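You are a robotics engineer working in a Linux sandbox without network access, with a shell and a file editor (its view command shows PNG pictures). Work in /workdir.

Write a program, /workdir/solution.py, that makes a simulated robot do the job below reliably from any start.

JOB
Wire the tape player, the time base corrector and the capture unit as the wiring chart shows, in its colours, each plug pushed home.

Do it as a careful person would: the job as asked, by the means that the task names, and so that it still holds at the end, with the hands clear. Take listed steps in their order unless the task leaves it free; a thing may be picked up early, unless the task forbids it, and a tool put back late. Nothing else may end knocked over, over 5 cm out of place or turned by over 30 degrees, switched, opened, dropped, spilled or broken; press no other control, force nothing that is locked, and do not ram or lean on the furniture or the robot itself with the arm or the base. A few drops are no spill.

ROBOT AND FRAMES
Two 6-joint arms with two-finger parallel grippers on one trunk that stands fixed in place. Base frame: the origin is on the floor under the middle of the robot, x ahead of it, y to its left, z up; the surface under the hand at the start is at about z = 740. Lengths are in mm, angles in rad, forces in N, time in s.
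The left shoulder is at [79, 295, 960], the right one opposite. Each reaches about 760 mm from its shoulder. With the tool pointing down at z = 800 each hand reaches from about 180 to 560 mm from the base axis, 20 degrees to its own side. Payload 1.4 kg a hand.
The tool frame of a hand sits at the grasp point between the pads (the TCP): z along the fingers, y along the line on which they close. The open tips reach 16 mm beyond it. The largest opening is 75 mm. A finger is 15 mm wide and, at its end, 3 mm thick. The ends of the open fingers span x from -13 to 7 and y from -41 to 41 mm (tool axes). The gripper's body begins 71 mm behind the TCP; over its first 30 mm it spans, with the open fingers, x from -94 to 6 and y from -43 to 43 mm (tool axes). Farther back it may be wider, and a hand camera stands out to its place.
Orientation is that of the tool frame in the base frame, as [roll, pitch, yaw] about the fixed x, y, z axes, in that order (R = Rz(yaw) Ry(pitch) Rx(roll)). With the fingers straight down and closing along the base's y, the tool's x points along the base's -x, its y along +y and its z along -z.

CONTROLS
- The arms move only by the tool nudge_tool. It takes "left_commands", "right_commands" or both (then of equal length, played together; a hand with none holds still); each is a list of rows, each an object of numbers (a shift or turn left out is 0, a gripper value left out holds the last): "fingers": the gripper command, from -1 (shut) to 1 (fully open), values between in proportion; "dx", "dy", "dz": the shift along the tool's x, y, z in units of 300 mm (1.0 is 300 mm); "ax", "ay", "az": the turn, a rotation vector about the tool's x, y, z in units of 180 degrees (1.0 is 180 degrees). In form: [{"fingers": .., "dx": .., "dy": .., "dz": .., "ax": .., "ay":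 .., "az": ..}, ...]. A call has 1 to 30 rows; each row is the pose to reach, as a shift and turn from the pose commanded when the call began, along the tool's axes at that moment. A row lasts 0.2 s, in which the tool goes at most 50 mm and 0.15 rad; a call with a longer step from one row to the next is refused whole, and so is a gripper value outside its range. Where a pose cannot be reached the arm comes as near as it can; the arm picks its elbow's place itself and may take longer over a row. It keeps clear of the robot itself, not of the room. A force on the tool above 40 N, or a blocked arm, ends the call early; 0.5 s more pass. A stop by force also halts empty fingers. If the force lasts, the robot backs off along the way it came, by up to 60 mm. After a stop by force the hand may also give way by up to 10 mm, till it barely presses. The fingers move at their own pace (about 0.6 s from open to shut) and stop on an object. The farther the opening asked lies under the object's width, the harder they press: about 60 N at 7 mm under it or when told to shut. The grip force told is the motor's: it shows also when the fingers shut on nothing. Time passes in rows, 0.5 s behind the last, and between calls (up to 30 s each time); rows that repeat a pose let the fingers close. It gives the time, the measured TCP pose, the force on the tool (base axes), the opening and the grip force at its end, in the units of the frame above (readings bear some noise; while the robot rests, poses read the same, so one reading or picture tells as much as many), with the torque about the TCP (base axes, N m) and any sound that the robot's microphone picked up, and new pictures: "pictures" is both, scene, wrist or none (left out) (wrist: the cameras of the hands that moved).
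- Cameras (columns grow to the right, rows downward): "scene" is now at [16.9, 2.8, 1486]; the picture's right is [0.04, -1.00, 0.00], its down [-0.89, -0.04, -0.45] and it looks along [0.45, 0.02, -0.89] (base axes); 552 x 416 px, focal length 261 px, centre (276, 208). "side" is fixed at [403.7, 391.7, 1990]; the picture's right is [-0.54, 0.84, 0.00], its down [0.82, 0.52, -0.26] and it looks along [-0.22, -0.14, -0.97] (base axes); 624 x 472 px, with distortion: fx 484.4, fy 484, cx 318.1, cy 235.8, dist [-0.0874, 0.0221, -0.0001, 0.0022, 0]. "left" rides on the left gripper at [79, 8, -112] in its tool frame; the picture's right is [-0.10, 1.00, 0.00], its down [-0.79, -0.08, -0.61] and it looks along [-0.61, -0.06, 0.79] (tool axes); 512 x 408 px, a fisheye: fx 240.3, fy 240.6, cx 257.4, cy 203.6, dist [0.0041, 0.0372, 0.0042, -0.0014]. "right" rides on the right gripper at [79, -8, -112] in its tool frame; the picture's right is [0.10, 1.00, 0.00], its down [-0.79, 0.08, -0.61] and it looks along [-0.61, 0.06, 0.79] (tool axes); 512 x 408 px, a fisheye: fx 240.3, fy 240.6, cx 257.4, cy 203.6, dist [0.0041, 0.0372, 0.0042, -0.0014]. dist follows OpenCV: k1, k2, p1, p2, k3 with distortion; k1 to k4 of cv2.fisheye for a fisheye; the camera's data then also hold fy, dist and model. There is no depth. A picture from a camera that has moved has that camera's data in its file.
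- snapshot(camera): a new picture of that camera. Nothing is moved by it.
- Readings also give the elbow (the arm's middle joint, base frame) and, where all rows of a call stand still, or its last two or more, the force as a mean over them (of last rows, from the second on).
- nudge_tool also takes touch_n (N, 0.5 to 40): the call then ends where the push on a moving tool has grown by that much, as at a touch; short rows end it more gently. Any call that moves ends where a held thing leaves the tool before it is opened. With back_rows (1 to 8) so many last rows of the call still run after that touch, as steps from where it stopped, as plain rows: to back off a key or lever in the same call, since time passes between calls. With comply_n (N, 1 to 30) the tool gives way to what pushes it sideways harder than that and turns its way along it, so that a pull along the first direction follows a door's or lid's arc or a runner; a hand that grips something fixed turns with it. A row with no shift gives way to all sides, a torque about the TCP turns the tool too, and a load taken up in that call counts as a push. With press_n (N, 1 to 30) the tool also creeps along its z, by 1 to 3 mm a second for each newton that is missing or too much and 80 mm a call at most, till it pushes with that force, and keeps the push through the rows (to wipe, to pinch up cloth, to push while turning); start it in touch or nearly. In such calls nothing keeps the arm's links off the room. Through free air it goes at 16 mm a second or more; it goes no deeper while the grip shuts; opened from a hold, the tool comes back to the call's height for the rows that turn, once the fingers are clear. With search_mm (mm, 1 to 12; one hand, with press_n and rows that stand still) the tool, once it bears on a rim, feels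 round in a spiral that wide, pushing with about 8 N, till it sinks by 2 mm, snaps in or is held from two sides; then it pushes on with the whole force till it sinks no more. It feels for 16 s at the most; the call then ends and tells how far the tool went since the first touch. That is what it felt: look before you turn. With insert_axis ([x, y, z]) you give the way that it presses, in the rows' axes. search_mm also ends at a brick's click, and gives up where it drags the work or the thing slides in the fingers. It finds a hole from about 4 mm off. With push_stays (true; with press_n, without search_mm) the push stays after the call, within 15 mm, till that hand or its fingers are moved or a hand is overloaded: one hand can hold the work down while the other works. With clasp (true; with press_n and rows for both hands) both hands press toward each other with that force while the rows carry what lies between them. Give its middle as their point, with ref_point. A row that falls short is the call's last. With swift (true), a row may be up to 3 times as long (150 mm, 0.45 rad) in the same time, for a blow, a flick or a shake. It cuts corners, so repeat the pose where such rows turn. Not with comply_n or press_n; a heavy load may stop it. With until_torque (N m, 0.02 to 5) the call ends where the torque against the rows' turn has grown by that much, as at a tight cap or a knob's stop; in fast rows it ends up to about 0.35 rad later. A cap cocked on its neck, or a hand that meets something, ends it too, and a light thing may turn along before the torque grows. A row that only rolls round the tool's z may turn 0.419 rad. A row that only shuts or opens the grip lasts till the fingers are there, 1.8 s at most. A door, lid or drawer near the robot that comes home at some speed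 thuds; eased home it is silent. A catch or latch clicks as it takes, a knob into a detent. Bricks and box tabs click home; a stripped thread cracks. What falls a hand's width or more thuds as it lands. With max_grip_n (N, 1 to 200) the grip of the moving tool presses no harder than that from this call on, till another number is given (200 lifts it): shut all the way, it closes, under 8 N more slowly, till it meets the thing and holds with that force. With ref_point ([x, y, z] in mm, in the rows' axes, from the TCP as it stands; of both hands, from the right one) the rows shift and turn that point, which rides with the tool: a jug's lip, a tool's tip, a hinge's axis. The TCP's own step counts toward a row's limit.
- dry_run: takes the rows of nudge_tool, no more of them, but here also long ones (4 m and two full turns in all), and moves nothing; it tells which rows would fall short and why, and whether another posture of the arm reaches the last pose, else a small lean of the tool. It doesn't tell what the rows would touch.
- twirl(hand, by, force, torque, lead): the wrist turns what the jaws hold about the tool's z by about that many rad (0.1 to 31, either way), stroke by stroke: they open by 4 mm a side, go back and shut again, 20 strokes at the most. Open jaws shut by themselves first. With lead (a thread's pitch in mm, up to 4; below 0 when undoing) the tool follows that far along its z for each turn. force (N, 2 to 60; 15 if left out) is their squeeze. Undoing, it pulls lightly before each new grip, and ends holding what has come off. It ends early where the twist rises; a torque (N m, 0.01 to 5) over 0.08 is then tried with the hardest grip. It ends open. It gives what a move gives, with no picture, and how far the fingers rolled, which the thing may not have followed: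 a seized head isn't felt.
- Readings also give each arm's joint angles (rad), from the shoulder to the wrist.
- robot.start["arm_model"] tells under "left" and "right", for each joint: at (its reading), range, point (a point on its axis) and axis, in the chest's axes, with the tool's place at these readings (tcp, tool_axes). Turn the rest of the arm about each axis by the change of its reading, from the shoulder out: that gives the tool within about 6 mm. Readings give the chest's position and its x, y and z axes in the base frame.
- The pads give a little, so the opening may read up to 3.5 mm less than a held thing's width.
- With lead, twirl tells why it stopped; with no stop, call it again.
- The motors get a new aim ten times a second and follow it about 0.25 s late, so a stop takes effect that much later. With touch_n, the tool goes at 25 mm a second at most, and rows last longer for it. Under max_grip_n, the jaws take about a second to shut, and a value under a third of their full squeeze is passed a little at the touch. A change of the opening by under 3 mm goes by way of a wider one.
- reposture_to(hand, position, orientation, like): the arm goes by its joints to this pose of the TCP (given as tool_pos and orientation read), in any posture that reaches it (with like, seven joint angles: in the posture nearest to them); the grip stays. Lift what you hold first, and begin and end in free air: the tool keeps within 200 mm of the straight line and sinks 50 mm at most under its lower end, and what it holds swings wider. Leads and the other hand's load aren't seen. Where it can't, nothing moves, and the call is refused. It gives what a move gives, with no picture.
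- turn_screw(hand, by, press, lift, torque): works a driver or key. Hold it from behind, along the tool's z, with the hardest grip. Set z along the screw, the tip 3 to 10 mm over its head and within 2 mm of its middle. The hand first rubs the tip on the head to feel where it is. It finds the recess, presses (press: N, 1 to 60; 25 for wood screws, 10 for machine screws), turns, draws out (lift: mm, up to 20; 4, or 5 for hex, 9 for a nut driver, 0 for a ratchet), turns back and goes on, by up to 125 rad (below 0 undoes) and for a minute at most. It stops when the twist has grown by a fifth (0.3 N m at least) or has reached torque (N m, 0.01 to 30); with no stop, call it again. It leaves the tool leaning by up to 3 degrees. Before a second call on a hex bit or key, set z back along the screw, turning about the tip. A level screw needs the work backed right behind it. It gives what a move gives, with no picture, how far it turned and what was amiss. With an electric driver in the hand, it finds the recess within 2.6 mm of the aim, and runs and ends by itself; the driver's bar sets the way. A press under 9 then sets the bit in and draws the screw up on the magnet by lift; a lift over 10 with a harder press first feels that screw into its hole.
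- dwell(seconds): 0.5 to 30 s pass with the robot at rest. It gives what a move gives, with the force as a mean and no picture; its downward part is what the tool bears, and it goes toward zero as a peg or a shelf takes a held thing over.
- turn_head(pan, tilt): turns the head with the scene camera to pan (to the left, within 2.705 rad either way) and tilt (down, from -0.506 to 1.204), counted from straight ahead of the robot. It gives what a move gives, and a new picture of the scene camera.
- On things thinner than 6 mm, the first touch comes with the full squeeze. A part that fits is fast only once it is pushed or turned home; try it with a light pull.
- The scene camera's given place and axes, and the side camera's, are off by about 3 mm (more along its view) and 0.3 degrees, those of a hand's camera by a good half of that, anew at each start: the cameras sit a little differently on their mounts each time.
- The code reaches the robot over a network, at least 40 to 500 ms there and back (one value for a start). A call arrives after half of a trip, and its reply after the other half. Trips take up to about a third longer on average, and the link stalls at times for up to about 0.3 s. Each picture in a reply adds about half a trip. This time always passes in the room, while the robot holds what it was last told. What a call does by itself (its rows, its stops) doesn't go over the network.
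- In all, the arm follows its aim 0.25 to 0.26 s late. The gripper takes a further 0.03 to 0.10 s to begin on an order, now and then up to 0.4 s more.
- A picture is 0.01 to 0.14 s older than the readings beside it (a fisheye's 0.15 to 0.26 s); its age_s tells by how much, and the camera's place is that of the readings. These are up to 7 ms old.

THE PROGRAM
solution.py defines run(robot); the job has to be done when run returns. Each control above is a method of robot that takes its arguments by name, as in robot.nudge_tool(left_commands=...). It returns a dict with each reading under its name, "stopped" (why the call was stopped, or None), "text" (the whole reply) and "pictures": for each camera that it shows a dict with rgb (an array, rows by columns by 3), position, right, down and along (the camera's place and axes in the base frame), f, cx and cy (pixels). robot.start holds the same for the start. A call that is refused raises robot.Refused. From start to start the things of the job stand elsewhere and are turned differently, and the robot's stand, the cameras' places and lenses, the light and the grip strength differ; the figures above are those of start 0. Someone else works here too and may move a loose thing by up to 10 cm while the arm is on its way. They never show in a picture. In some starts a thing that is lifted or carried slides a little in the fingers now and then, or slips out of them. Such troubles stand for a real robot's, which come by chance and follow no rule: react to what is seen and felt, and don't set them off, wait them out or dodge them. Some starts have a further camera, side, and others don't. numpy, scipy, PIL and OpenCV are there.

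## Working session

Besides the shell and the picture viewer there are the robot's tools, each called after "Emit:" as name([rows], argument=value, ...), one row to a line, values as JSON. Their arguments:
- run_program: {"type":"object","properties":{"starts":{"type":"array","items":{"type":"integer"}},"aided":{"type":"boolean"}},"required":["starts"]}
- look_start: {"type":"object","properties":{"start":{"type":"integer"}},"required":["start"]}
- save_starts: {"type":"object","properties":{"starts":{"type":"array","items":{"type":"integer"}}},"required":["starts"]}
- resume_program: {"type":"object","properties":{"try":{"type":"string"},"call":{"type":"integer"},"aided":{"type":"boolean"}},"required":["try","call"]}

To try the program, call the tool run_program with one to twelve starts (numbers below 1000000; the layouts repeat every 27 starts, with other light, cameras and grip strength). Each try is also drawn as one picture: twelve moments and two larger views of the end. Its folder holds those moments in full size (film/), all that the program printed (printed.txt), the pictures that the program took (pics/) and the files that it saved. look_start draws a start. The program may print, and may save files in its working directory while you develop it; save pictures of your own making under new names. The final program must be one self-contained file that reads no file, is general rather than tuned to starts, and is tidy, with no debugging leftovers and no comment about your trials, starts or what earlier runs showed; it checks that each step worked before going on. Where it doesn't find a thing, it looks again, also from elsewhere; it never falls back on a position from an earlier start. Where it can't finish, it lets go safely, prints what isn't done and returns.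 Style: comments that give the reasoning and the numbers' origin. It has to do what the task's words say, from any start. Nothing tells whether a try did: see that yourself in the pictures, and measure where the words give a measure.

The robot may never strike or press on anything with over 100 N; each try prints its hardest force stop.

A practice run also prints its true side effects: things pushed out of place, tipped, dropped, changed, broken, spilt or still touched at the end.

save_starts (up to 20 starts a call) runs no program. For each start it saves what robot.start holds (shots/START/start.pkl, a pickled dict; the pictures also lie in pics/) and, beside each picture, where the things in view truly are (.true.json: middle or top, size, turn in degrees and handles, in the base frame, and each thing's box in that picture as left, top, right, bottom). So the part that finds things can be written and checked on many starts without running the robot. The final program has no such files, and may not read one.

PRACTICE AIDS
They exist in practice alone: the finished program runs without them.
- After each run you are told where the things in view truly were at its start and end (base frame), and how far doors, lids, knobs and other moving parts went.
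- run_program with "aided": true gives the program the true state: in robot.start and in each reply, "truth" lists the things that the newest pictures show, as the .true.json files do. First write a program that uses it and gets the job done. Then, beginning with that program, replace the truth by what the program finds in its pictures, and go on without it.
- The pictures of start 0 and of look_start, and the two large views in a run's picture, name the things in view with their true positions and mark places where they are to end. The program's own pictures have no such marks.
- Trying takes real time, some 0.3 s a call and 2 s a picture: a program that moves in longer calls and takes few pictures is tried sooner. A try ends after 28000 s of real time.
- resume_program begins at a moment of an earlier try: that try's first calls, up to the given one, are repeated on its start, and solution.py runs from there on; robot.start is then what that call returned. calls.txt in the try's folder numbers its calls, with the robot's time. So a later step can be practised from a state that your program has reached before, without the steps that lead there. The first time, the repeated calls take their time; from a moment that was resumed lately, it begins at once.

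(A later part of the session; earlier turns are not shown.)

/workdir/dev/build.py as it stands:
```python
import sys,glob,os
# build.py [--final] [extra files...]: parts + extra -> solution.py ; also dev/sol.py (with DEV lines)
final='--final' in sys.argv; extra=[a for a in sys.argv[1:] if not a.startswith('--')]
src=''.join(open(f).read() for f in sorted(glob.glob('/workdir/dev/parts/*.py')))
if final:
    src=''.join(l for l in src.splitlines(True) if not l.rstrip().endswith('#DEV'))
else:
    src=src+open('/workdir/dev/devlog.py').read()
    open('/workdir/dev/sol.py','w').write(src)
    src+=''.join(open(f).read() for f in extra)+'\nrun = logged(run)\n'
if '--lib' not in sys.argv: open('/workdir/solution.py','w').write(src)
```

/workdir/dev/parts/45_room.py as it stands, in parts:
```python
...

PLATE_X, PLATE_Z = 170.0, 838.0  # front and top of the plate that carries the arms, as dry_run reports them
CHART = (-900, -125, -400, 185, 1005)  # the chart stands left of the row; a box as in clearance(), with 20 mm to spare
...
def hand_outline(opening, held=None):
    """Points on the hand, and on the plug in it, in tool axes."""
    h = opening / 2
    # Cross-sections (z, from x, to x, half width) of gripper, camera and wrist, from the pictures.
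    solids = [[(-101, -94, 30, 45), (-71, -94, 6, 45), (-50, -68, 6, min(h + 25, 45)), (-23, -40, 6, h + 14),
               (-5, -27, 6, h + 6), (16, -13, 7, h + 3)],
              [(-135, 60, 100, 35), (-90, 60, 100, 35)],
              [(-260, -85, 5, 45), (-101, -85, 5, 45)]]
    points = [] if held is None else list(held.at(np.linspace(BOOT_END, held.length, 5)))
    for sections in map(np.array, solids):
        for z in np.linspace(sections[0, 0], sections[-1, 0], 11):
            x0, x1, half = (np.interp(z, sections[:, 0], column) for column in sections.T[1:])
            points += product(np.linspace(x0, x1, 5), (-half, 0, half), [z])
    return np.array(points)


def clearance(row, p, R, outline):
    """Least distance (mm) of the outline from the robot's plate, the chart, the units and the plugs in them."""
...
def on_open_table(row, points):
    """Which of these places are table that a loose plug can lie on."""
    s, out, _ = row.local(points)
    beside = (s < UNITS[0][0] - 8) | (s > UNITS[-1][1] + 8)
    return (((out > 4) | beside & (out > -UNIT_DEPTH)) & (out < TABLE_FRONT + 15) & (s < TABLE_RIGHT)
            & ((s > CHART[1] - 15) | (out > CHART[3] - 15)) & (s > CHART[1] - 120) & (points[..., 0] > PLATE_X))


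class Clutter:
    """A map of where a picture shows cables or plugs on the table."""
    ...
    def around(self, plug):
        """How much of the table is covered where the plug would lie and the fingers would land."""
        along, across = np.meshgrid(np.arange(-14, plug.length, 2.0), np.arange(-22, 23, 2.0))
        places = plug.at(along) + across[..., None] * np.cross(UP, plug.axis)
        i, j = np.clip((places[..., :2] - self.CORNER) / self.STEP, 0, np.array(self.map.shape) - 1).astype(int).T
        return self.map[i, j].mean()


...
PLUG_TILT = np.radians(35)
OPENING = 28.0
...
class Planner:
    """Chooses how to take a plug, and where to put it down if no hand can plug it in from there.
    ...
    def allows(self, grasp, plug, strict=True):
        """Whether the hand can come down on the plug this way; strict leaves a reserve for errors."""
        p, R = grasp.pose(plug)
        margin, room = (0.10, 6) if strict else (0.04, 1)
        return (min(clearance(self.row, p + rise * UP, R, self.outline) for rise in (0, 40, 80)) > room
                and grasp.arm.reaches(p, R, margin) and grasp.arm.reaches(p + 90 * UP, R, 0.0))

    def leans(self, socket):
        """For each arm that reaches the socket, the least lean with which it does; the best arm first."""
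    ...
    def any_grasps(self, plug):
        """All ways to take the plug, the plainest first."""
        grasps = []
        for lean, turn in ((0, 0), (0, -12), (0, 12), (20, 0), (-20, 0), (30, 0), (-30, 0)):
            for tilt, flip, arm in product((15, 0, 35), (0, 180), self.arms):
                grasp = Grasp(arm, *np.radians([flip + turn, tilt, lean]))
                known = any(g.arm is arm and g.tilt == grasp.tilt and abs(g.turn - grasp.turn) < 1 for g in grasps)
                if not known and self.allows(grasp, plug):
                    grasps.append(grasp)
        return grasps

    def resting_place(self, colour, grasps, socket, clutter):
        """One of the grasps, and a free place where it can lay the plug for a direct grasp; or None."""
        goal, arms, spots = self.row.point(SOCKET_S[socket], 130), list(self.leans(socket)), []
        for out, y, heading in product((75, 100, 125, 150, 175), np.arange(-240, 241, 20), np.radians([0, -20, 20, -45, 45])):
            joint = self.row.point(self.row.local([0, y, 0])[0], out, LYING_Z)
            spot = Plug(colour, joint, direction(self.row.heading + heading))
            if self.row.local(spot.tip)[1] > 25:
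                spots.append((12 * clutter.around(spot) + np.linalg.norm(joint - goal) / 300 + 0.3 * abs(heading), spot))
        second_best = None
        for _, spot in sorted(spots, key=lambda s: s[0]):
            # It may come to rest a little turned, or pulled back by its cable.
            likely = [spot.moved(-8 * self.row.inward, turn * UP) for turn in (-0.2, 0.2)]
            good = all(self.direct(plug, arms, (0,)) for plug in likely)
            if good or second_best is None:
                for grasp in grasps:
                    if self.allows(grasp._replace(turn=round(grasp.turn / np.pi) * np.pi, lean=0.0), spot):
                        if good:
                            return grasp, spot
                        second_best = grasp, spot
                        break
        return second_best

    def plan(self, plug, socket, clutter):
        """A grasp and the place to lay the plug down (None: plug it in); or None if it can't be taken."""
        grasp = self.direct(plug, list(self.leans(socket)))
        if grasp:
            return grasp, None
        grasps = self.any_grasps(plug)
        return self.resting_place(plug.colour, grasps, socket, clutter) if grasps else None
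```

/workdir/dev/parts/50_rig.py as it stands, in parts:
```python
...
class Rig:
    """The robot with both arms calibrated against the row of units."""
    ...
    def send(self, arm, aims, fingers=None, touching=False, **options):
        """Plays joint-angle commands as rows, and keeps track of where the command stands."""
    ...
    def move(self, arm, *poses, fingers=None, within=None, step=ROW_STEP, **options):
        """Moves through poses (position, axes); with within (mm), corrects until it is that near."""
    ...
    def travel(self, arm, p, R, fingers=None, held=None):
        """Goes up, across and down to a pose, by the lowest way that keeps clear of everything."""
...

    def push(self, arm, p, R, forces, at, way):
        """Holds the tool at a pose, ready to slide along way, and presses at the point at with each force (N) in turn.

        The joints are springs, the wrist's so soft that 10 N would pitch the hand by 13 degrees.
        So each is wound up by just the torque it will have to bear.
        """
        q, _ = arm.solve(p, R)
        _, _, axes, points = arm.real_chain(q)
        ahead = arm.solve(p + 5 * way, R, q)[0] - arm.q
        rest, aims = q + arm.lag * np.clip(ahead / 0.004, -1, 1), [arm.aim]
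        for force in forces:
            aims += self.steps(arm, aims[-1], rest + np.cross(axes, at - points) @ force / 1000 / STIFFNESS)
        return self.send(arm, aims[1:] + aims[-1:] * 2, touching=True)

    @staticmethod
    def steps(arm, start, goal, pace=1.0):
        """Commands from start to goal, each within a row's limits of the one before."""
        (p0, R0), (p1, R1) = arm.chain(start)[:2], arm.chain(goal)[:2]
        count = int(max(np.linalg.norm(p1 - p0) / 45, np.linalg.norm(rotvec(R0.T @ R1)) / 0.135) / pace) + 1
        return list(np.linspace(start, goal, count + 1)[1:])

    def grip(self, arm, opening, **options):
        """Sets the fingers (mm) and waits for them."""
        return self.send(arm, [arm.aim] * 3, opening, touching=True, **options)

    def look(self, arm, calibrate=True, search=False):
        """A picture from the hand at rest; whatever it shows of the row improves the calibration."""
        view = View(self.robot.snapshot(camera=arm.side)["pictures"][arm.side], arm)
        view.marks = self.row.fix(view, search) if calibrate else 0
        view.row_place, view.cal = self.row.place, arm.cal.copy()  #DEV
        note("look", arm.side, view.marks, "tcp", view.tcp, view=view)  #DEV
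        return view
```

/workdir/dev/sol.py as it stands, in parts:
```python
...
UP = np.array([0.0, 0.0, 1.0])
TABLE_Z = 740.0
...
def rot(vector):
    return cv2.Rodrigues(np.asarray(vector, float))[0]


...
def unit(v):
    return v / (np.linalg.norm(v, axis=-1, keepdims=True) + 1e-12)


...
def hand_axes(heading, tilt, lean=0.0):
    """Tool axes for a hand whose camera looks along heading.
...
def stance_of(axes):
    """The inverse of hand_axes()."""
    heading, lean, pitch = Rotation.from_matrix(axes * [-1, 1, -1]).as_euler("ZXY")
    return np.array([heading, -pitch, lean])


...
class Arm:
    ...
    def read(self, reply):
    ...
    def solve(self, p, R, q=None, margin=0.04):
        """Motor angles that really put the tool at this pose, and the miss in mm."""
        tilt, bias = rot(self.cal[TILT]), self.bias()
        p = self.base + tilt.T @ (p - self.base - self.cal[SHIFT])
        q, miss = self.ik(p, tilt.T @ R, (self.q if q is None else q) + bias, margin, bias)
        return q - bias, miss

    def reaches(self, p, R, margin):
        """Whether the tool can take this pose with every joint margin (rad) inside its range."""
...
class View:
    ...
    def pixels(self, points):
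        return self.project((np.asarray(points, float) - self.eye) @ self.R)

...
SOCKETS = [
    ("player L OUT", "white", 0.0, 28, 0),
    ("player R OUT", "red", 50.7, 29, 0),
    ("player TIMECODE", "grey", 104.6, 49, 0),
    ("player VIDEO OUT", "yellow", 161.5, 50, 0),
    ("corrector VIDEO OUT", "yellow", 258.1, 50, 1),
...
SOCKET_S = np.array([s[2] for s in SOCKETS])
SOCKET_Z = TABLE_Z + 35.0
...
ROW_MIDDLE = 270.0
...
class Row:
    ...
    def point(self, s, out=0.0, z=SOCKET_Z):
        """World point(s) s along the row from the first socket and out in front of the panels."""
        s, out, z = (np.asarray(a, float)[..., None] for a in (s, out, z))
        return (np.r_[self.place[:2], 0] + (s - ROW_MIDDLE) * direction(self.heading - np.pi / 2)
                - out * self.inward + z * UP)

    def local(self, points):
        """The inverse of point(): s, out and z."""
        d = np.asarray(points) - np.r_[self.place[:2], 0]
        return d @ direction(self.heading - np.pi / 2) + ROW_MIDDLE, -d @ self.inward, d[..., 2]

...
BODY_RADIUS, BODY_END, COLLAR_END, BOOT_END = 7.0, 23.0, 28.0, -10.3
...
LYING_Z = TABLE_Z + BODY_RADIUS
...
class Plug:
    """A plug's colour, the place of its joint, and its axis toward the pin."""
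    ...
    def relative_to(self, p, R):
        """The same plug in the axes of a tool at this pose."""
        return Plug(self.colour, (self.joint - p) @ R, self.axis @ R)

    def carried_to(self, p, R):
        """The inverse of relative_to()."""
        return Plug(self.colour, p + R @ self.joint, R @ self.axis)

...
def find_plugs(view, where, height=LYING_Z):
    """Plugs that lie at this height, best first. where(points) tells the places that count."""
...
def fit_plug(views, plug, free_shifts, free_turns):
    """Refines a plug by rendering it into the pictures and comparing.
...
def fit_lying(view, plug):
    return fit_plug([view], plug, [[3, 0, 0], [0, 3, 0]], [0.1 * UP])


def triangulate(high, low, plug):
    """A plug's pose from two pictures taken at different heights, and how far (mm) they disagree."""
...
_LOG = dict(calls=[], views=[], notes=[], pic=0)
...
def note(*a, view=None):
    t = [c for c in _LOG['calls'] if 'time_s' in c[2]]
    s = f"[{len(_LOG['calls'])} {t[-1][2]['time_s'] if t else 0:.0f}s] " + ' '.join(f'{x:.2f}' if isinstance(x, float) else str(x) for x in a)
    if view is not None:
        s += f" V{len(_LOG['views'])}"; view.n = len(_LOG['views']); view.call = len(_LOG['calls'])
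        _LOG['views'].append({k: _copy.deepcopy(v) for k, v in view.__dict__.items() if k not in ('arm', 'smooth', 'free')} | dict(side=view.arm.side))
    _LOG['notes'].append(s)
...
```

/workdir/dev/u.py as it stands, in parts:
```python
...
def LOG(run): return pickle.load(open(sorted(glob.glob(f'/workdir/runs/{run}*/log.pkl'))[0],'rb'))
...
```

```bash
cd /workdir; head -c 1500 runs/012_start0/notes.txt | tail -c 900; echo; tail -1 runs/012_start0/notes.txt; cd dev; python - <<'E'
from u import *
import re
L=LOG('012'); C=[n for n in L['notes'] if 'CASE' in n]; xs=np.linspace(350,150,26)
for c,(n,k,r) in zip(C,[c for c in L['calls'] if c[0]=='dry_run']): print(c[-18:], r['text'][:170].replace('\n',' '))
E
```

```text
28 (row 13: the arm would meet the robot's body; short by 4.0 mm and 0.0 rad; no clear posture reaches the last pose from here)
[4 7s] CASE 200 -70 35 0
[5 7s]    TEXT left hand would fall short: row 20, 21, 22, 23, 24, 25, 26, 27, 28 (row 20: the arm would meet the robot's body; short by 4.0 mm and 0.0 rad; no clear posture reaches the last pose from here)
[5 7s] CASE 200 -90 35 0
[6 7s]    TEXT left hand would fall short: row 22, 23, 24, 25, 26, 27, 28 (row 22: the arm would meet the robot's body; short by 6.0 mm and 0.0 rad; no clear posture reaches the last pose from here)
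[6 7s] CASE 350 45 35 0
[7 7s]    TEXT left hand would fall short: row 12, 13, 14, 15, 16, 17, 18, 19, 20, 21, 22, 23, 24, 25, 26, 27, 28 (row 12: the arm would meet the robot's body; short by 9.0 mm and 0.0 rad; no clear posture reaches the last pose from here)
[7 7s] CASE 350 70 35 0
[8 7s]    TEXT left hand woul
[23 7s] ['stopped', 'text', 'left hand would fall short', 'pictures']
s] CASE 200 0 35 0 left hand would fall short: row 8, 9, 10, 11, 12, 13, 14, 15, 16, 17, 18, 19, 20, 21, 22, 23, 24, 25, 26, 27, 28 (row 8: the arm would meet the robot's body; short by 10.
 CASE 200 -45 35 0 left hand would fall short: row 13, 14, 15, 16, 17, 18, 19, 20, 21, 22, 23, 24, 25, 26, 27, 28 (row 13: the arm would meet the robot's body; short by 4.0 mm and 0.0 rad; 
 CASE 200 -70 35 0 left hand would fall short: row 20, 21, 22, 23, 24, 25, 26, 27, 28 (row 20: the arm would meet the robot's body; short by 4.0 mm and 0.0 rad; no clear posture reaches the
 CASE 200 -90 35 0 left hand would fall short: row 22, 23, 24, 25, 26, 27, 28 (row 22: the arm would meet the robot's body; short by 6.0 mm and 0.0 rad; no clear posture reaches the last po
] CASE 350 45 35 0 left hand would fall short: row 12, 13, 14, 15, 16, 17, 18, 19, 20, 21, 22, 23, 24, 25, 26, 27, 28 (row 12: the arm would meet the robot's body; short by 9.0 mm and 0.0 r
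] CASE 350 70 35 0 left hand would fall short: row 18, 19, 20, 21, 22, 23, 24, 25, 26, 27, 28 (row 18: the arm would meet the robot's body; short by 6.0 mm and 0.0 rad; no clear posture rea
] CASE 350 90 35 0 left hand would fall short: row 22, 23, 24, 25, 26, 27, 28 (row 22: the arm would meet the robot's body; short by 9.0 mm and 0.0 rad; no clear posture reaches the last po
s] CASE 200 0 15 0 left hand would fall short: row 11, 12, 13, 14, 15, 16, 17, 18, 19, 20, 21, 22, 23, 24, 25, 26, 27, 28 (row 11: the arm would meet the robot's body; short by 10.0 mm and 
 CASE 200 -45 15 0 left hand would fall short: row 16, 17, 18, 19, 20, 21, 22, 23, 24, 25, 26, 27, 28 (row 16: the arm would meet the robot's body; short by 12.0 mm and 0.0 rad; no clear po
 CASE 200 -90 15 0 left hand would fall short: row 22, 23, 24, 25, 26, 27, 28 (row 22: the arm would meet the robot's body; short by 8.0 mm and 0.0 rad; no clear posture reaches the last po
] CASE 350 90 15 0 left hand would fall short: row 22, 23, 24, 25, 26, 27, 28 (row 22: the arm would meet the robot's body; short by 9.0 mm and 0.0 rad; no clear posture reaches the last po
7s] CASE 200 0 0 0 left hand would fall short: row 23, 24, 25, 26, 27, 28 (row 23: the arm would meet the robot's body; short by 4.0 mm and 0.0 rad; no clear posture reaches the last pose f
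] CASE 200 -45 0 0 left hand would fall short: row 23, 24, 25, 26, 27, 28 (row 23: the arm would meet the robot's body; short by 7.0 mm and 0.0 rad; no clear posture reaches the last pose f
] CASE 200 -90 0 0 left hand would fall short: row 22, 23, 24, 25, 26, 27, 28 (row 22: the arm would meet the robot's body; short by 8.0 mm and 0.0 rad; no clear posture reaches the last po
s] CASE 350 90 0 0 left hand would fall short: row 22, 23, 24, 25, 26, 27, 28 (row 22: the arm would meet the robot's body; short by 9.0 mm and 0.0 rad; no clear posture reaches the last po
 CASE 350 90 35 20 left hand would fall short: row 24, 25, 26, 27, 28 (row 24: the arm would meet the robot's body; short by 5.0 mm and 0.0 rad; no clear posture reaches the last pose from 
 CASE 350 90 15 20 left hand would fall short: row 25, 26, 27, 28 (row 25: the arm would meet the robot's body; short by 9.0 mm and 0.0 rad; no clear posture reaches the last pose from here
ASE 200 -90 35 -20 left hand would fall short: row 24, 25, 26, 27, 28 (row 24: the arm would meet the robot's body; short by 5.0 mm and 0.0 rad; no clear posture reaches the last pose from 
s] CASE -50 0 35 0 left hand would fall short: row 8, 9, 10, 11, 12, 13, 14, 15, 16, 17, 18, 19, 20, 21, 22, 23, 24, 25, 26, 27, 28 (row 8: the arm would meet the robot's body; short by 9.0
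s] CASE 0 -60 35 0 left hand would fall short: row 18, 19, 20, 21, 22, 23, 24, 25, 26, 27, 28 (row 18: the arm would meet the robot's body; short by 11.0 mm and 0.0 rad; no clear posture re
7s] CASE 200 0 8 0 left hand would fall short: row 13, 14, 15, 16, 17, 18, 19, 20, 21, 22, 23, 24, 25, 26, 27, 28 (row 13: the arm would meet the robot's body; short by 6.0 mm and 0.0 rad; 
```

```bash
cd /workdir/dev; python - <<'E'
p='/workdir/dev/parts/45_room.py'; s=open(p).read()
s=s.replace("PLATE_X, PLATE_Z = 170.0, 838.0","PLATE_X, PLATE_Z = 162.0, 860.0")
s=s.replace("[(-135, 60, 100, 35), (-90, 60, 100, 35)]","[(-135, 60, 100, 22), (-106, 60, 100, 22)]")
s=s.replace("product((15, 0, 35), (0, 180), self.arms)","product((15, -8, 35), (0, 180), self.arms)")
s=s.replace("np.radians([0, -20, 20, -45, 45])","np.radians([0, -25, 25, -45, 45, -65, 65])")
s=s.replace("product((75, 100, 125, 150, 175), np.arange(-240, 241, 20)","product((65, 85, 105, 130, 160), np.arange(-240, 241, 20)")
open(p,'w').write(s)
E
cat > parts/60_hands.py <<'E'


# ---------------------------------------------------------------- taking, laying down, plugging in

HELD_WIDTH = (10.0, 15.0)  # the 14 mm body reads 12.5 between the soft pads; with a cable beside it, over 15
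TIP_REACH = 21.0  # how far the fingertips stand ahead of the TCP at PLUG_TILT, with a millimetre to spare


def holds(arm):
    return HELD_WIDTH[0] < arm.width < HELD_WIDTH[1]


def plugs_near(view, plug, radius, height=LYING_Z):
    return find_plugs(view, lambda points: np.linalg.norm((points - plug.middle)[:, :2], axis=1) < radius, height)


def refit_held(view, held):
    """The plug in the hand, measured anew across the line of sight; only a touch can tell how far off it is."""
    plug = held.carried_to(view.tcp, view.tool)
    side = view.tool[:, 1]
    lift = unit(np.cross(plug.middle - view.eye, side))
    return fit_plug([view], plug, [1.5 * side, 2 * lift], []).relative_to(view.tcp, view.tool)


class Hands:
    """Moves single plugs."""

    def __init__(self, rig, planner):
        self.rig, self.row, self.planner = rig, rig.row, planner

    def let_go(self, arm, opening=26.0):
        """Takes the strain off the arm, opens the fingers a little and lifts them clear."""
        self.rig.send(arm, self.rig.steps(arm, arm.aim, arm.q), touching=True)
        self.rig.grip(arm, opening)
        p, R = arm.pose()
        self.rig.move(arm, (p + 25 * UP, R), (p + 60 * UP - 10 * self.row.inward, R), step=12)

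    def pick(self, plug, grasp):
        """Takes a plug from the table. Gives its pose in the hand, or None with the fingers open and clear."""
        rig, arm = self.rig, grasp.arm
        p, R = grasp.pose(plug)
        rig.travel(arm, p + 95 * UP, R, fingers=OPENING)
        high = rig.look(arm)
        seen = plugs_near(high, plug, 55)
        same = [other for other in seen if other.colour == plug.colour and other.axis @ plug.axis > 0.8]
        note("hover", plug, seen)  #DEV
        if not same:
            return None
        nearest = min(same, key=lambda other: np.linalg.norm(other.middle - plug.middle))
        plug = fit_lying(high, nearest)
        if not self.planner.allows(grasp, plug, strict=False):
            return None
        # Beside another plug, open only so far that the finger enters the groove between the two.
        spacing = min([np.linalg.norm(other.middle - plug.middle) for other in seen if other is not nearest], default=99)
        opening = float(np.clip(2 * spacing - 20, 21, OPENING))
        p, R = grasp.pose(plug, opening)
        rig.move(arm, (p + 24 * UP, R), fingers=opening, within=2.5)
        plug, disagreement = triangulate(high, rig.look(arm, calibrate=False), plug)
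        note("low", plug, disagreement)  #DEV
        if disagreement > 5 or abs(plug.joint[2] - LYING_Z) > 12:  # it has been moved meanwhile
            rig.move(arm, (p + 60 * UP, R))
            return None
        p, R = grasp.pose(plug, opening)
        rig.move(arm, (p - UP, R), within=2.5, step=8, touching=True)
        note("down", (arm.pose()[0] - p) @ hand_axes(stance_of(R)[0], 0) * [-1, 1, -1])  #DEV
        rig.grip(arm, 0)
        if not holds(arm):
            self.let_go(arm, opening)
            return None
        # Closing has centred the plug between the pads and set it parallel to them.
        held = plug.relative_to(*arm.pose())
        prior = Plug(held.colour, held.middle * [1, 0, 1] - unit(held.axis * [1, 0, 1]) * BODY_END / 2, held.axis * [1, 0, 1])
        held = refit_held(rig.look(arm, calibrate=False), prior)
        note("HELD", prior.joint, prior.axis, held.joint, arm.width)  #DEV
        _LOG.setdefault("held", []).append((len(_LOG["views"]) - 1, prior.__dict__, held.__dict__))  #DEV
        return held

    def lay_down(self, grasp, held, spot):
        """Carries the plug to a place on the table and leaves it there. Gives where it should be."""
        rig, arm = self.rig, grasp.arm
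        R = hand_axes(spot.heading + round(grasp.turn / np.pi) * np.pi, grasp.tilt)
        p = spot.middle - R @ held.middle
        p[2] = max(p[2], TABLE_Z - (hand_outline(14) @ R.T)[:, 2].min() - 1)
        rig.travel(arm, p + 30 * UP, R, held=held)
        if holds(arm):
            rig.look(arm)
            rig.move(arm, (p, R), within=3, step=10, touching=True)
        plug = held.carried_to(*arm.pose())
        self.let_go(arm)
        return plug


class Insertion:
    """Puts the plug in one hand into one socket."""

    def __init__(self, rig, arm, held, socket, lean):
        self.rig, self.row, self.arm, self.held, self.socket, self.lean = rig, rig.row, arm, held, socket, lean

    def pose(self, right, gap, up):
        """The tool's pose that has the plug square to the panel and its tip so far from the socket's mouth."""
        R = hand_axes(self.row.heading, PLUG_TILT, self.lean)
        R = rot(np.cross(R @ self.held.axis, self.row.inward)) @ R
        return self.row.point(SOCKET_S[self.socket] + right, gap, SOCKET_Z + up) - R @ self.held.tip, R

    def tip(self):
        """The inverse of pose(), for the arm as it stands."""
        place = self.row.local(self.held.carried_to(*self.arm.pose()).tip)
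        return np.array(place) - [SOCKET_S[self.socket], 0, SOCKET_Z]

    def press(self, place, *forces):
        """Leads the tip toward a place while it presses on the panel; gives whether the plug snapped in."""
        reply = self.rig.push(self.arm, *self.pose(*place), [force * self.row.inward for force in forces],
                              self.row.point(SOCKET_S[self.socket]))
        note("  press", np.array(place), forces, "tip", self.tip(), "F", self.arm.force)  #DEV
        return "snap" in reply["text"]

    def stroke(self, right):
        """Lands the tip above the hole and draws it down the panel. Gives the panel's gap, and whether it caught."""
        rig, arm = self.rig, self.arm
        rig.move(arm, self.pose(right, 16, 4.5))
        if holds(arm):
            self.held = refit_held(rig.look(arm), self.held)
            rig.move(arm, self.pose(right, 6, 4.5), within=1.3)
        if not holds(arm):
            return None, False
        rig.look(arm)
        note("STROKE", self.socket, right, "tip", self.tip(), "held", self.held.joint)  #DEV
        rig.move(arm, self.pose(right, -2, 4.5), touching=True)
        note("  land", self.tip())  #DEV
        for force in (1.5, 3, 4):
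            self.press((right, self.tip()[1] - 1.5, 4.5), force)
        face, stalls = self.tip()[1], 0
        for _ in range(10):
            _, gap, up = self.tip()
            if gap < face - 2 or stalls >= 2:
                return face, True
            if up < -5:
                break
            self.press((right, gap - 1, up - 2), 4)
            stalls = stalls + 1 if self.tip()[2] > up - 0.6 else 0
        return face, False

    def drive(self, face):
        """Pushes ever harder while the plug doesn't advance; gives whether it snapped in."""
        force = 6
        while force <= 21 and holds(self.arm):
            right, gap, up = self.tip()
            if self.press((right, gap - 3, up), force):
                return True
            if gap - self.tip()[1] < 1.5:
                if force >= 12 and self.tip()[1] > face - 2.5:
                    return False
                force += 3
        return False

    def run(self):
        """Gives "home", "partly" (it sticks in the socket), "missed" or "lost"."""
        rig, arm = self.rig, self.arm
        rig.travel(arm, *self.pose(0, 40, 12), held=self.held)
        if holds(arm):
            rig.look(arm)
        for right in (0, 2.2, -2.2, 0, 4.4, -4.4, 1, -1):
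            if not holds(arm):
                return "lost"
            face, caught = self.stroke(right)
            if caught and self.drive(face):
                rig.send(arm, rig.steps(arm, arm.aim, arm.q) * 2, touching=True)  #DEV
                rig.look(arm)  #DEV
                note("HOME", self.socket, self.held.colour, arm.side, "face", face, "tip", self.tip())  #DEV
                _LOG.setdefault("home", []).append((len(_LOG["views"]) - 1, self.socket, self.held.__dict__, face, self.tip()))  #DEV
                return "home"
            if not holds(arm):
                return "lost"
            if self.tip()[1] < face - 5:
                return "partly"
            rig.send(arm, rig.steps(arm, arm.aim, arm.q), touching=True)
        return "missed"
E
cat > parts/70_job.py <<'E'


# ---------------------------------------------------------------- the job

# The wiring chart: colour, the socket nearer to where the lead lies, and the other one.
# The two yellow leads are told apart by the half of the table that they lie on.
WIRING = [("yellow", "player VIDEO OUT", "corrector VIDEO IN"),
          ("yellow", "capture VIDEO IN", "corrector VIDEO OUT"),
          ("red", "capture R IN", "player R OUT"),
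          ("white", "player L OUT", "capture L IN")]
SOCKET_NAMES = [s[0] for s in SOCKETS]


class Job:
    def __init__(self, robot):
        self.rig = Rig(robot)
        self.row, self.planner = self.rig.row, Planner(self.rig)
        self.hands = Hands(self.rig, self.planner)

    def park(self, arm):
        """High and to its own side: above the chart and out of the other arm's way."""
        p = np.array([230, 400 * arm.sign, 1045])
        if np.linalg.norm(arm.pose()[0] - p) > 60:
            self.rig.travel(arm, p, hand_axes(0, 0))

    def use(self, arm):
        for other in self.rig.arms.values():
            if other is not arm:
                self.park(other)

    def calibrate(self, arm):
        """Looks at the row with this hand until it is recognised."""
        self.use(arm)
        for x, y, z, tilt in ((340, 120, 910, 33), (330, 0, 900, 33), (330, 220, 920, 30), (300, 60, 960, 15)):
            self.rig.move(arm, (np.array([x, y * arm.sign, z]), hand_axes(0, np.radians(tilt))))
            if self.rig.look(arm, search=True).marks >= 6:
                return True
        return False

    def survey(self, place):
        """A picture of the table round a place, from the arm on that side."""
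        arm = self.rig.arms["left" if place[1] > 0 else "right"]
        self.use(arm)
        R, outline = hand_axes(self.row.heading, 0), hand_outline(75)
        p = np.r_[np.clip(place[0] - 40, 240, 420), place[1], 900]
        while abs(p[1]) > 100 and not (clearance(self.row, p, R, outline) > 15 and arm.reaches(p, R, 0.05)):
            p[:2] += 15 * unit([300, 0] - p[:2])
        self.rig.travel(arm, p, R, fingers=75)
        return self.rig.look(arm)

    def loose_plugs(self, view, colour):
        seated = view.pixels(self.row.point(SOCKET_S[list(self.row.plugged)], 30))

        def counts(points):
            apart = np.linalg.norm(view.pixels(points)[:, None] - seated, axis=2).min(1, initial=99)
            return on_open_table(self.row, points) & (apart > 10)

        return [plug for plug in find_plugs(view, counts) if plug.colour == colour and plug.score > 0.72]

    def search(self, colour, left, expected):
        """Loose plugs of a lead that lies in the left or right half, the likeliest first, and their picture."""
        places = [(s if left else 540 - s, out) for s, out in ((20, 110), (20, 220), (-60, 20), (200, 130), (500, 130))]
        for place in ([] if expected is None else [expected]) + [self.row.point(*place) for place in places]:
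            view = self.survey(place)
            plugs = self.loose_plugs(view, colour)
            note("survey", place, plugs)  #DEV
            if expected is not None:
                plugs.sort(key=lambda plug: np.linalg.norm(plug.middle - expected))
            if colour == "yellow" and sum(SOCKETS[i][1] == colour for i in self.row.plugged) < 2:
                plugs = [plug for plug in plugs if (self.row.local(plug.middle)[0] < ROW_MIDDLE) == left
                         or expected is not None and np.linalg.norm(plug.middle - expected) < 120]
            if plugs:
                return [fit_lying(view, plug) for plug in plugs[:2]], view
        return [], None

    def connect(self, colour, left, socket):
        """Brings one plug of a lead into a socket; gives whether it is in."""
        expected = None
        for _ in range(8):
            plugs, view = self.search(colour, left, expected)
            if not plugs:
                return False
            if expected is not None:
                plugs = plugs[:1]
            clutter = Clutter(view)
            plans = [(plug, *plan) for plug in plugs for plan in [self.planner.plan(plug, socket, clutter)] if plan]
            if not plans:
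                return False
            plug, grasp, spot = min(plans, key=lambda plan: plan[2] is not None)
            note("PLAN", socket, plug, grasp.arm.side, np.degrees(grasp[1:]), spot, spot and clutter.around(spot))  #DEV
            arm, expected = grasp.arm, plug.middle
            self.use(arm)
            held = self.hands.pick(plug, grasp)
            if held is None:
                note("PICK FAILED", arm.width)  #DEV
                continue
            if spot is None:
                outcome = Insertion(self.rig, arm, held, socket, self.planner.leans(socket)[arm]).run()
                note("OUTCOME", socket, outcome)  #DEV
                if outcome != "missed":
                    expected = arm.pose()[0]
                    self.hands.let_go(arm)
                    if outcome == "lost":
                        continue
                    self.row.plugged.add(socket)
                    self.rig.look(arm)  #DEV
                    return True
                spot = self.planner.resting_place(colour, [grasp], socket, clutter)[1]
            expected = self.hands.lay_down(grasp, held, spot).middle
        return False


def run(robot):
    job = Job(robot)
    if not all(job.calibrate(job.rig.arms[side]) for side in ("right", "left")):
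        print("Nothing is wired: the units were not found.")
        return
    for colour, near, far in WIRING:
        left = SOCKET_S[SOCKET_NAMES.index(near)] < ROW_MIDDLE
        for name in (near, far):
            if not job.connect(colour, left, SOCKET_NAMES.index(name)):
                print(f"Not done: {colour} plug into {name}.")
    for arm in job.rig.arms.values():
        job.park(arm)
E
python - <<'E'
p='/workdir/dev/parts/50_rig.py'; s=open(p).read()
s=s.replace('''    def push(self, arm, p, R, forces, at, way):
        """Holds the tool at a pose, ready to slide along way, and presses at the point at with each force (N) in turn.
''','''    def push(self, arm, p, R, forces, at):
        """Leads the tool toward a pose while it presses at the point at with each force (N) in turn.
''')
s=s.replace('''        ahead = arm.solve(p + 5 * way, R, q)[0] - arm.q
        rest, aims = q + arm.lag * np.clip(ahead / 0.004, -1, 1), [arm.aim]''','''        rest, aims = q + arm.lag * np.clip((q - arm.q) / 0.004, -1, 1), [arm.aim]''')
open(p,'w').write(s)
E
python build.py; timeout 500 python r2.py 0 2 7 8
```

```text
0 [443.  42.] 1 0s w0:L w7:L r8:L r1:L y3:R y5:R y6:R y4:R
2 [476.  45.] -0 3s w0:L(-12,15,0)>346,238,0 w7:L(0,-8,0)>345,-141,44 r8:R r1:L(0,15,30)>346,238,0 y3:L y5:L(0,35,-20)>345,-21,0 y6:R y4:R
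7 [ 474. -104.] 4 1s w0:R w7:R r8:R r1:R(0,15,0)>355,102,3 y3:R(0,15,-20)>337,1,3 y5:R(0,15,-20)>348,-177,3 y6:R y4:R
8 [ 423. -110.] -1 1s w0:R w7:R r8:R(0,15,20)>335,-246,-1 r1:R(-12,15,0)>342,113,-1 y3:R y5:R y6:R y4:R
```

Emit:
run_program(starts=[0,9])

```text
start 0: the program ran to its end; ended at 128 s after 50 calls; force stops 0; side effects: dub lead yellow a is still touched; picture: runs/013_start0/film.png
truly, at the start (base frame, mm): white lead middle [275.0, 184.0, 744.0]; white plug middle [213.0, 368.0, 747.0], turned 13.0 degrees; white plug middle [255.0, 374.0, 747.0], turned 14.0 degrees; red lead middle [344.0, 38.0, 743.0]; red plug middle [286.0, -145.0, 747.0], turned -12.0 degrees; red plug middle [327.0, -155.0, 747.0], turned 162.0 degrees; yellow lead middle [315.0, 137.0, 743.0]; yellow plug middle [303.0, 267.0, 747.0], turned -2.0 degrees; yellow plug middle [340.0, 249.0, 747.0], turned -166.0 degrees; yellow lead middle [296.0, -243.0, 743.0]; yellow plug middle [312.0, -365.0, 747.0], turned 28.0 degrees; yellow plug middle [352.0, -353.0, 747.0], turned -171.0 degrees
truly, at the end (base frame, mm): white lead middle [249.0, 180.0, 742.0]; white plug middle [214.0, 369.0, 747.0], turned -170.0 degrees; white plug middle [256.0, 372.0, 747.0], turned 8.0 degrees; red lead middle [344.0, 38.0, 743.0]; red plug middle [286.0, -145.0, 747.0], turned -12.0 degrees; red plug middle [327.0, -155.0, 747.0], turned 164.0 degrees; yellow lead middle [328.0, 123.0, 750.0]; yellow plug middle [421.0, 158.0, 776.0], turned -96.0 degrees; yellow plug middle [339.0, 249.0, 747.0], turned -176.0 degrees; yellow lead middle [296.0, -243.0, 743.0]; yellow plug middle [312.0, -365.0, 747.0], turned 28.0 degrees; yellow plug middle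 [352.0, -353.0, 747.0], turned -171.0 degrees; yellow t-shirt middle [822.0, 187.0, 772.0], its own corners (two of the hem, then the upper outer ends) [[846.0, 214.0, 741.0], [836.0, 155.0, 741.0], [851.0, 95.0, 741.0], [777.0, 233.0, 741.0]], the middle of its top edge [810.0, 170.0, 798.0], 20% lying open
 1171, in run
    rig.send(arm, rig.steps(arm, arm.aim, arm.q) * 2, touching=True)  #DEV
    ~~~~~~~~^^^^^^^^^^^^^^^^^^^^^^^^^^^^^^^^^^^^^^^^^^^^^^^^^^^^^^^^
  File "solution.py", line 878, in send
    reply = self.robot.nudge_tool(**{arm.side + "_commands": rows}, **options)
  File "solution.py", line 1322, in f
    r = getattr(s._r, name)(**k)
           ~~~~~~~~~~~~^^
Refused: row 4 steps farther than a row can; nothing moved

start 9: the program ran to its end; ended at 79 s after 42 calls; force stops 0; side effects: dub lead yellow a is still touched; picture: runs/013_start9/film.png
truly, at the start (base frame, mm): white lead middle [377.0, 153.0, 744.0]; white plug middle [318.0, 337.0, 747.0], turned 7.0 degrees; white plug middle [360.0, 345.0, 747.0], turned 11.0 degrees; red lead middle [459.0, 63.0, 742.0]; red plug middle [421.0, -123.0, 747.0], turned 1.0 degrees; red plug middle [463.0, -131.0, 747.0], turned 2.0 degrees; yellow lead middle [412.0, 141.0, 745.0]; yellow plug middle [445.0, 262.0, 747.0], turned -26.0 degrees; yellow plug middle [483.0, 239.0, 747.0], turned -21.0 degrees; yellow lead middle [434.0, -200.0, 743.0]; yellow plug middle [427.0, -292.0, 747.0], turned -30.0 degrees; yellow plug middle [462.0, -315.0, 747.0], turned 142.0 degrees
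truly, at the end (base frame, mm): white lead middle [382.0, 156.0, 745.0]; white plug middle [316.0, 341.0, 747.0], turned 11.0 degrees; white plug middle [360.0, 345.0, 747.0], turned 11.0 degrees; red lead middle [459.0, 63.0, 742.0]; red plug middle [421.0, -123.0, 747.0], turned 4.0 degrees; red plug middle [463.0, -131.0, 747.0], turned 2.0 degrees; yellow lead middle [426.0, 146.0, 751.0]; yellow plug middle [520.0, 208.0, 776.0], turned -99.0 degrees; yellow plug middle [485.0, 242.0, 747.0], turned -20.0 degrees; yellow lead middle [434.0, -200.0, 743.0]; yellow plug middle [427.0, -292.0, 747.0], turned -30.0 degrees; yellow plug middle [462.0, -315.0, 747.0], turned 142.0 degrees; yellow t-shirt middle [922.0, 237.0, 772.0], its own corners (two of the hem, then the upper outer ends) [[946.0, 264.0, 741.0], [936.0, 205.0, 741.0], [951.0, 145.0, 741.0], [877.0, 283.0, 741.0]], the middle of its top edge [910.0, 220.0, 798.0], 20% lying open
 1171, in run
    rig.send(arm, rig.steps(arm, arm.aim, arm.q) * 2, touching=True)  #DEV
    ~~~~~~~~^^^^^^^^^^^^^^^^^^^^^^^^^^^^^^^^^^^^^^^^^^^^^^^^^^^^^^^^
  File "solution.py", line 878, in send
    reply = self.robot.nudge_tool(**{arm.side + "_commands": rows}, **options)
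  File "solution.py", line 1322, in f
    r = getattr(s._r, name)(**k)
           ~~~~~~~~~~~~^^
Refused: row 4 steps farther than a row can; nothing moved
```

```bash
cd /workdir; grep -v "send\|TEXT stops\|  off\|^ *File\|^    " runs/013_start0/notes.txt | cut -c1-190 | head -60; cd dev; python - <<'E'
p='/workdir/dev/parts/50_rig.py'; s=open(p).read()
s=s.replace('''    @staticmethod
    def steps(''','''    def relax(self, arm):
        """Takes all strain off the arm where it stands."""
        self.send(arm, self.steps(arm, arm.aim, arm.q) + [arm.q], touching=True)

    @staticmethod
    def steps(''')
open(p,'w').write(s)
p='/workdir/dev/parts/60_hands.py'; s=open(p).read()
s=s.replace("self.rig.send(arm, self.rig.steps(arm, arm.aim, arm.q), touching=True)","self.rig.relax(arm)")
s=s.replace("rig.send(arm, rig.steps(arm, arm.aim, arm.q) * 2, touching=True)","rig.relax(arm)").replace("rig.send(arm, rig.steps(arm, arm.aim, arm.q), touching=True)","rig.relax(arm)")
open(p,'w').write(s)
E
python build.py
```

```text
[0 0s]   way 810 False room 17.40 miss 28.28
[3 7s] look right 13 tcp [ 338.11 -115.81  911.76] V0
[3 7s]   way 810 False room 81.11 miss 52.97
[6 18s] look left 15 tcp [342.61 127.69 896.82] V1
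[6 18s]   way 810 False room 75.47 miss 0.01
[8 24s] look left 5 tcp [287.84 287.17 903.6 ] V2
[8 24s] survey [328.07 292.82 775.  ] [<yellow [301.3 244.6 747. ] h92.9 p0.0 s0.86>, <yellow [339.  227.5 747. ] h97.1 p0.0 s0.84>]
[8 24s] PLAN 3 <yellow [300.7 245.5 747. ] h86.8 p0.0 s0.86> right [ 0. 35.  0.] None None
[8 24s]   way 810 False room 9.64 miss 6.61
[8 24s]   way 810 True room 19.80 miss 6.61
[9 35s]   way 810 False room 69.79 miss 0.01
[12 44s] look right 0 tcp [298.79 234.54 817.65] V3
[12 44s] hover <yellow [300.7 245.5 747. ] h86.8 p0.0 s0.86> [<white [255.6 268.8 747. ] h105.7 p0.0 s0.83>, <yellow [288.2 217.7 747. ] h-75.7 p0.0 s0.74>, <white [264.9 287.3 747. ] h37.1 
[12 44s] PICK FAILED 28.30
[12 44s]   way 810 False room 62.12 miss 52.38
[14 56s]   way 810 False room 9.11 miss 0.62
[14 56s]   way 810 True room 17.79 miss 0.62
[17 63s] look left 4 tcp [260.46 256.46 899.36] V4
[17 63s] survey [301.31 257.   747.  ] [<yellow [301.3 245.4 747. ] h85.7 p0.0 s0.89>, <yellow [339.8 228.7 747. ] h100.0 p0.0 s0.83>]
[17 63s] PLAN 3 <yellow [301.4 246.  747. ] h85.2 p0.0 s0.89> left [ 0. 35.  0.] None None
[17 63s]   way 810 False room 55.45 miss 0.00
[20 77s] look left 5 tcp [305.12 247.34 850.9 ] V5
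[20 77s] hover <yellow [301.4 246.  747. ] h85.2 p0.0 s0.89> [<yellow [302.1 244.6 747. ] h82.9 p0.0 s0.90>, <yellow [339.9 227.6 747. ] h95.7 p0.0 s0.87>, <white [325.3 226.9 747. ] h-152.9
[22 80s] look left 0 tcp [300.24 247.42 781.91] V6
[22 80s] low <yellow [302.6 247.6 744.7] h86.6 p0.0 s0.90> 0.32
[28 93s] down [-1.81  0.71  3.18]
[30 95s] look left 0 tcp [301.67 248.21 756.63] V7
[30 95s] HELD [ 7.34 -0.    9.43] [-0.82  0.    0.58] [7.5  0.2  9.53] 12.60
[30 95s]   way 810 False room 26.79 miss 0.01
[33 103s] look left 12 tcp [357.97 154.47 797.44] V8
[35 106s] look left 11 tcp [382.92 154.78 792.92] V9
[37 108s] look left 11 tcp [392.82 154.25 792.65] V10
[37 108s] STROKE 3 0 tip [-1.4   6.33  4.61] held [ 8.42  0.2  10.12]
[38 111s]   land [-0.04 -1.88  4.59]
[39 112s]   press [ 0.   -3.38  4.5 ] (1.5,) tip [-0.92 -2.73  5.37] F [-2.8 -0.7  1. ]
[40 114s]   press [ 0.   -4.23  4.5 ] (3,) tip [-1.35 -3.22  2.86] F [-4.3  0.2  1.7]
[41 115s]   press [ 0.   -4.72  4.5 ] (4,) tip [-1.32 -4.48  4.34] F [-3.2  0.5 -1.1]
[42 117s]   press [ 0.   -5.48  2.34] (4,) tip [-0.92 -3.57  2.7 ] F [-5.1  0.9  2.2]
[43 118s]   press [ 0.   -4.57  0.7 ] (4,) tip [-1.19 -4.61 -0.45] F [-4.2  0.2  0.9]
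[44 120s]   press [ 0.   -5.61 -2.45] (4,) tip [-1.   -5.74 -0.71] F [-5.3  1.2  2.6]
[45 122s]   press [ 0.   -6.74 -2.71] (4,) tip [-1.08 -6.16 -0.79] F [-8.5  2.8  4.7]
[46 123s]   press [-1.08 -9.16 -0.79] (6,) tip [-0.58 -8.95 -0.27] F [-12.    2.4   4.5]
[47 124s]   press [ -0.58 -11.95  -0.27] (6,) tip [-0.88 -9.27 -0.24] F [-11.9   1.5   3.9]
[48 126s]   press [ -0.88 -12.27  -0.24] (9,) tip [ -1.52 -10.3    0.3 ] F [-12.5   1.4   4.4]
[49 128s]    TEXT heard: snap
[49 128s]   press [ -1.52 -13.3    0.3 ] (12,) tip [ -1.92 -15.2    0.94] F [-15.6   0.5   0.8]
[49 128s] Traceback (most recent call last):
Refused: row 4 steps farther than a row can; nothing moved
```

Emit:
run_program(starts=[0,9,10,20])

```text
start 0: the program ran to its end; ended at 323 s after 148 calls; force stops 0; side effects: none; picture: runs/014_start0/film.png
truly, at the start (base frame, mm): white lead middle [275.0, 184.0, 744.0]; white plug middle [213.0, 368.0, 747.0], turned 13.0 degrees; white plug middle [255.0, 374.0, 747.0], turned 14.0 degrees; red lead middle [344.0, 38.0, 743.0]; red plug middle [286.0, -145.0, 747.0], turned -12.0 degrees; red plug middle [327.0, -155.0, 747.0], turned 162.0 degrees; yellow lead middle [315.0, 137.0, 743.0]; yellow plug middle [303.0, 267.0, 747.0], turned -2.0 degrees; yellow plug middle [340.0, 249.0, 747.0], turned -166.0 degrees; yellow lead middle [296.0, -243.0, 743.0]; yellow plug middle [312.0, -365.0, 747.0], turned 28.0 degrees; yellow plug middle [352.0, -353.0, 747.0], turned -171.0 degrees
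truly, at the end (base frame, mm): white lead middle [255.0, 182.0, 742.0]; white plug middle [213.0, 371.0, 747.0], turned 89.0 degrees; white plug middle [257.0, 372.0, 747.0], turned -178.0 degrees; red lead middle [343.0, 38.0, 743.0]; red plug middle [286.0, -145.0, 747.0], turned -11.0 degrees; red plug middle [327.0, -155.0, 747.0], turned 163.0 degrees; yellow lead middle [327.0, 122.0, 750.0]; yellow plug middle [421.0, 158.0, 776.0], turned -93.0 degrees; yellow plug middle [339.0, 249.0, 747.0], turned -180.0 degrees; yellow lead middle [296.0, -243.0, 743.0]; yellow plug middle [312.0, -365.0, 747.0], turned 28.0 degrees; yellow plug middle [352.0, -353.0, 747.0], turned -171.0 degrees; wiring chart middle [330.0, 689.0, 873.0], turned -77.0 degrees
^^^^^^^
  File "solution.py", line 933, in follow
    reply = self.send(arm, aims + aims[-1:] * 3, fingers, **options)  # three more rows let it come to rest
  File "solution.py", line 878, in send
    reply = self.robot.nudge_tool(**{arm.side + "_commands": rows}, **options)
  File "solution.py", line 1326, in f
    r = getattr(s._r, name)(**k)
           ~~~~~~~~~~~~^^
Refused: row 8 steps farther than a row can; nothing moved

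start 9: the program ran to its end; ended at 3519 s after 2392 calls; force stops 0; side effects: none; picture: runs/014_start9/film.png
truly, at the start (base frame, mm): white lead middle [377.0, 153.0, 744.0]; white plug middle [318.0, 337.0, 747.0], turned 7.0 degrees; white plug middle [360.0, 345.0, 747.0], turned 11.0 degrees; red lead middle [459.0, 63.0, 742.0]; red plug middle [421.0, -123.0, 747.0], turned 1.0 degrees; red plug middle [463.0, -131.0, 747.0], turned 2.0 degrees; yellow lead middle [412.0, 141.0, 745.0]; yellow plug middle [445.0, 262.0, 747.0], turned -26.0 degrees; yellow plug middle [483.0, 239.0, 747.0], turned -21.0 degrees; yellow lead middle [434.0, -200.0, 743.0]; yellow plug middle [427.0, -292.0, 747.0], turned -30.0 degrees; yellow plug middle [462.0, -315.0, 747.0], turned 142.0 degrees
truly, at the end (base frame, mm): white lead middle [434.0, 122.0, 759.0]; white plug middle [531.0, 370.0, 776.0], turned 86.0 degrees; white plug middle [518.0, -120.0, 775.0], turned 89.0 degrees; red lead middle [478.0, -19.0, 747.0]; red plug middle [530.0, -171.0, 776.0], turned -108.0 degrees; red plug middle [473.0, -173.0, 747.0], turned -28.0 degrees; yellow lead middle [438.0, 160.0, 751.0]; yellow plug middle [521.0, 208.0, 776.0], turned 90.0 degrees; yellow plug middle [514.0, 264.0, 747.0], turned -30.0 degrees; yellow lead middle [403.0, 52.0, 750.0]; yellow plug middle [485.0, 29.0, 747.0], turned 41.0 degrees; yellow plug middle [520.0, 111.0, 776.0], turned 92.0 degrees; wiring chart middle [434.0, 734.0, 873.0], turned -78.0 degrees
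Not done: yellow plug into corrector VIDEO IN.
Not done: yellow plug into capture VIDEO IN.
Not done: red plug into player R OUT.

start 10: the program ran to its end; ended at 2228 s after 1396 calls; force stops 0; side effects: none; picture: runs/014_start10/film.png
truly, at the start (base frame, mm): white lead middle [275.0, 112.0, 742.0]; white plug middle [277.0, 305.0, 747.0], turned 166.0 degrees; white plug middle [319.0, 300.0, 747.0], turned 169.0 degrees; red lead middle [443.0, -74.0, 742.0]; red plug middle [411.0, -250.0, 747.0], turned -16.0 degrees; red plug middle [449.0, -267.0, 747.0], turned 152.0 degrees; yellow lead middle [367.0, 250.0, 743.0]; yellow plug middle [376.0, 373.0, 747.0], turned 11.0 degrees; yellow plug middle [417.0, 362.0, 747.0], turned 155.0 degrees; yellow lead middle [368.0, -163.0, 743.0]; yellow plug middle [322.0, -278.0, 747.0], turned -4.0 degrees; yellow plug middle [363.0, -287.0, 747.0], turned 161.0 degrees
truly, at the end (base frame, mm): white lead middle [349.0, 76.0, 751.0]; white plug middle [481.0, 320.0, 776.0], turned -88.0 degrees; white plug middle [481.0, -170.0, 776.0], turned -89.0 degrees; red lead middle [434.0, -87.0, 747.0]; red plug middle [481.0, -221.0, 776.0], turned -89.0 degrees; red plug middle [453.0, -269.0, 747.0], turned -11.0 degrees; yellow lead middle [399.0, 46.0, 772.0]; yellow plug middle [470.0, 157.0, 776.0], turned -1.0 degrees; yellow plug middle [471.0, -11.0, 776.0], turned 90.0 degrees; yellow lead middle [438.0, -9.0, 780.0]; yellow plug middle [467.0, -107.0, 776.0], turned -93.0 degrees; yellow plug middle [471.0, 61.0, 775.0], turned 77.0 degrees; wiring chart middle [384.0, 684.0, 873.0], turned -78.0 degrees
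Not done: red plug into player R OUT.

start 20: the program ran to its end; ended at 1242 s after 795 calls; force stops 0; side effects: none; picture: runs/014_start20/film.png
truly, at the start (base frame, mm): white lead middle [278.0, 123.0, 742.0]; white plug middle [256.0, 315.0, 747.0], turned 174.0 degrees; white plug middle [298.0, 316.0, 747.0], turned 176.0 degrees; red lead middle [425.0, -129.0, 742.0]; red plug middle [422.0, -304.0, 747.0], turned -15.0 degrees; red plug middle [461.0, -318.0, 747.0], turned 146.0 degrees; yellow lead middle [397.0, 243.0, 743.0]; yellow plug middle [362.0, 360.0, 747.0], turned 25.0 degrees; yellow plug middle [403.0, 365.0, 747.0], turned 179.0 degrees; yellow lead middle [235.0, -109.0, 742.0]; yellow plug middle [260.0, -230.0, 747.0], turned -159.0 degrees; yellow plug middle [299.0, -215.0, 747.0], turned -159.0 degrees
truly, at the end (base frame, mm): white lead middle [363.0, 76.0, 764.0]; white plug middle [481.0, -170.0, 776.0], turned 88.0 degrees; white plug middle [481.0, 320.0, 776.0], turned -88.0 degrees; red lead middle [398.0, 28.0, 766.0]; red plug middle [481.0, -221.0, 776.0], turned -91.0 degrees; red plug middle [481.0, 270.0, 776.0], turned 90.0 degrees; yellow lead middle [352.0, 112.0, 758.0]; yellow plug middle [471.0, 158.0, 776.0], turned -87.0 degrees; yellow plug middle [432.0, 86.0, 751.0], turned 112.0 degrees; yellow lead middle [411.0, 22.0, 763.0]; yellow plug middle [471.0, 61.0, 776.0], turned -81.0 degrees; yellow plug middle [471.0, -107.0, 776.0], turned -91.0 degrees; wiring chart middle [384.0, 684.0, 873.0], turned -78.0 degrees
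```

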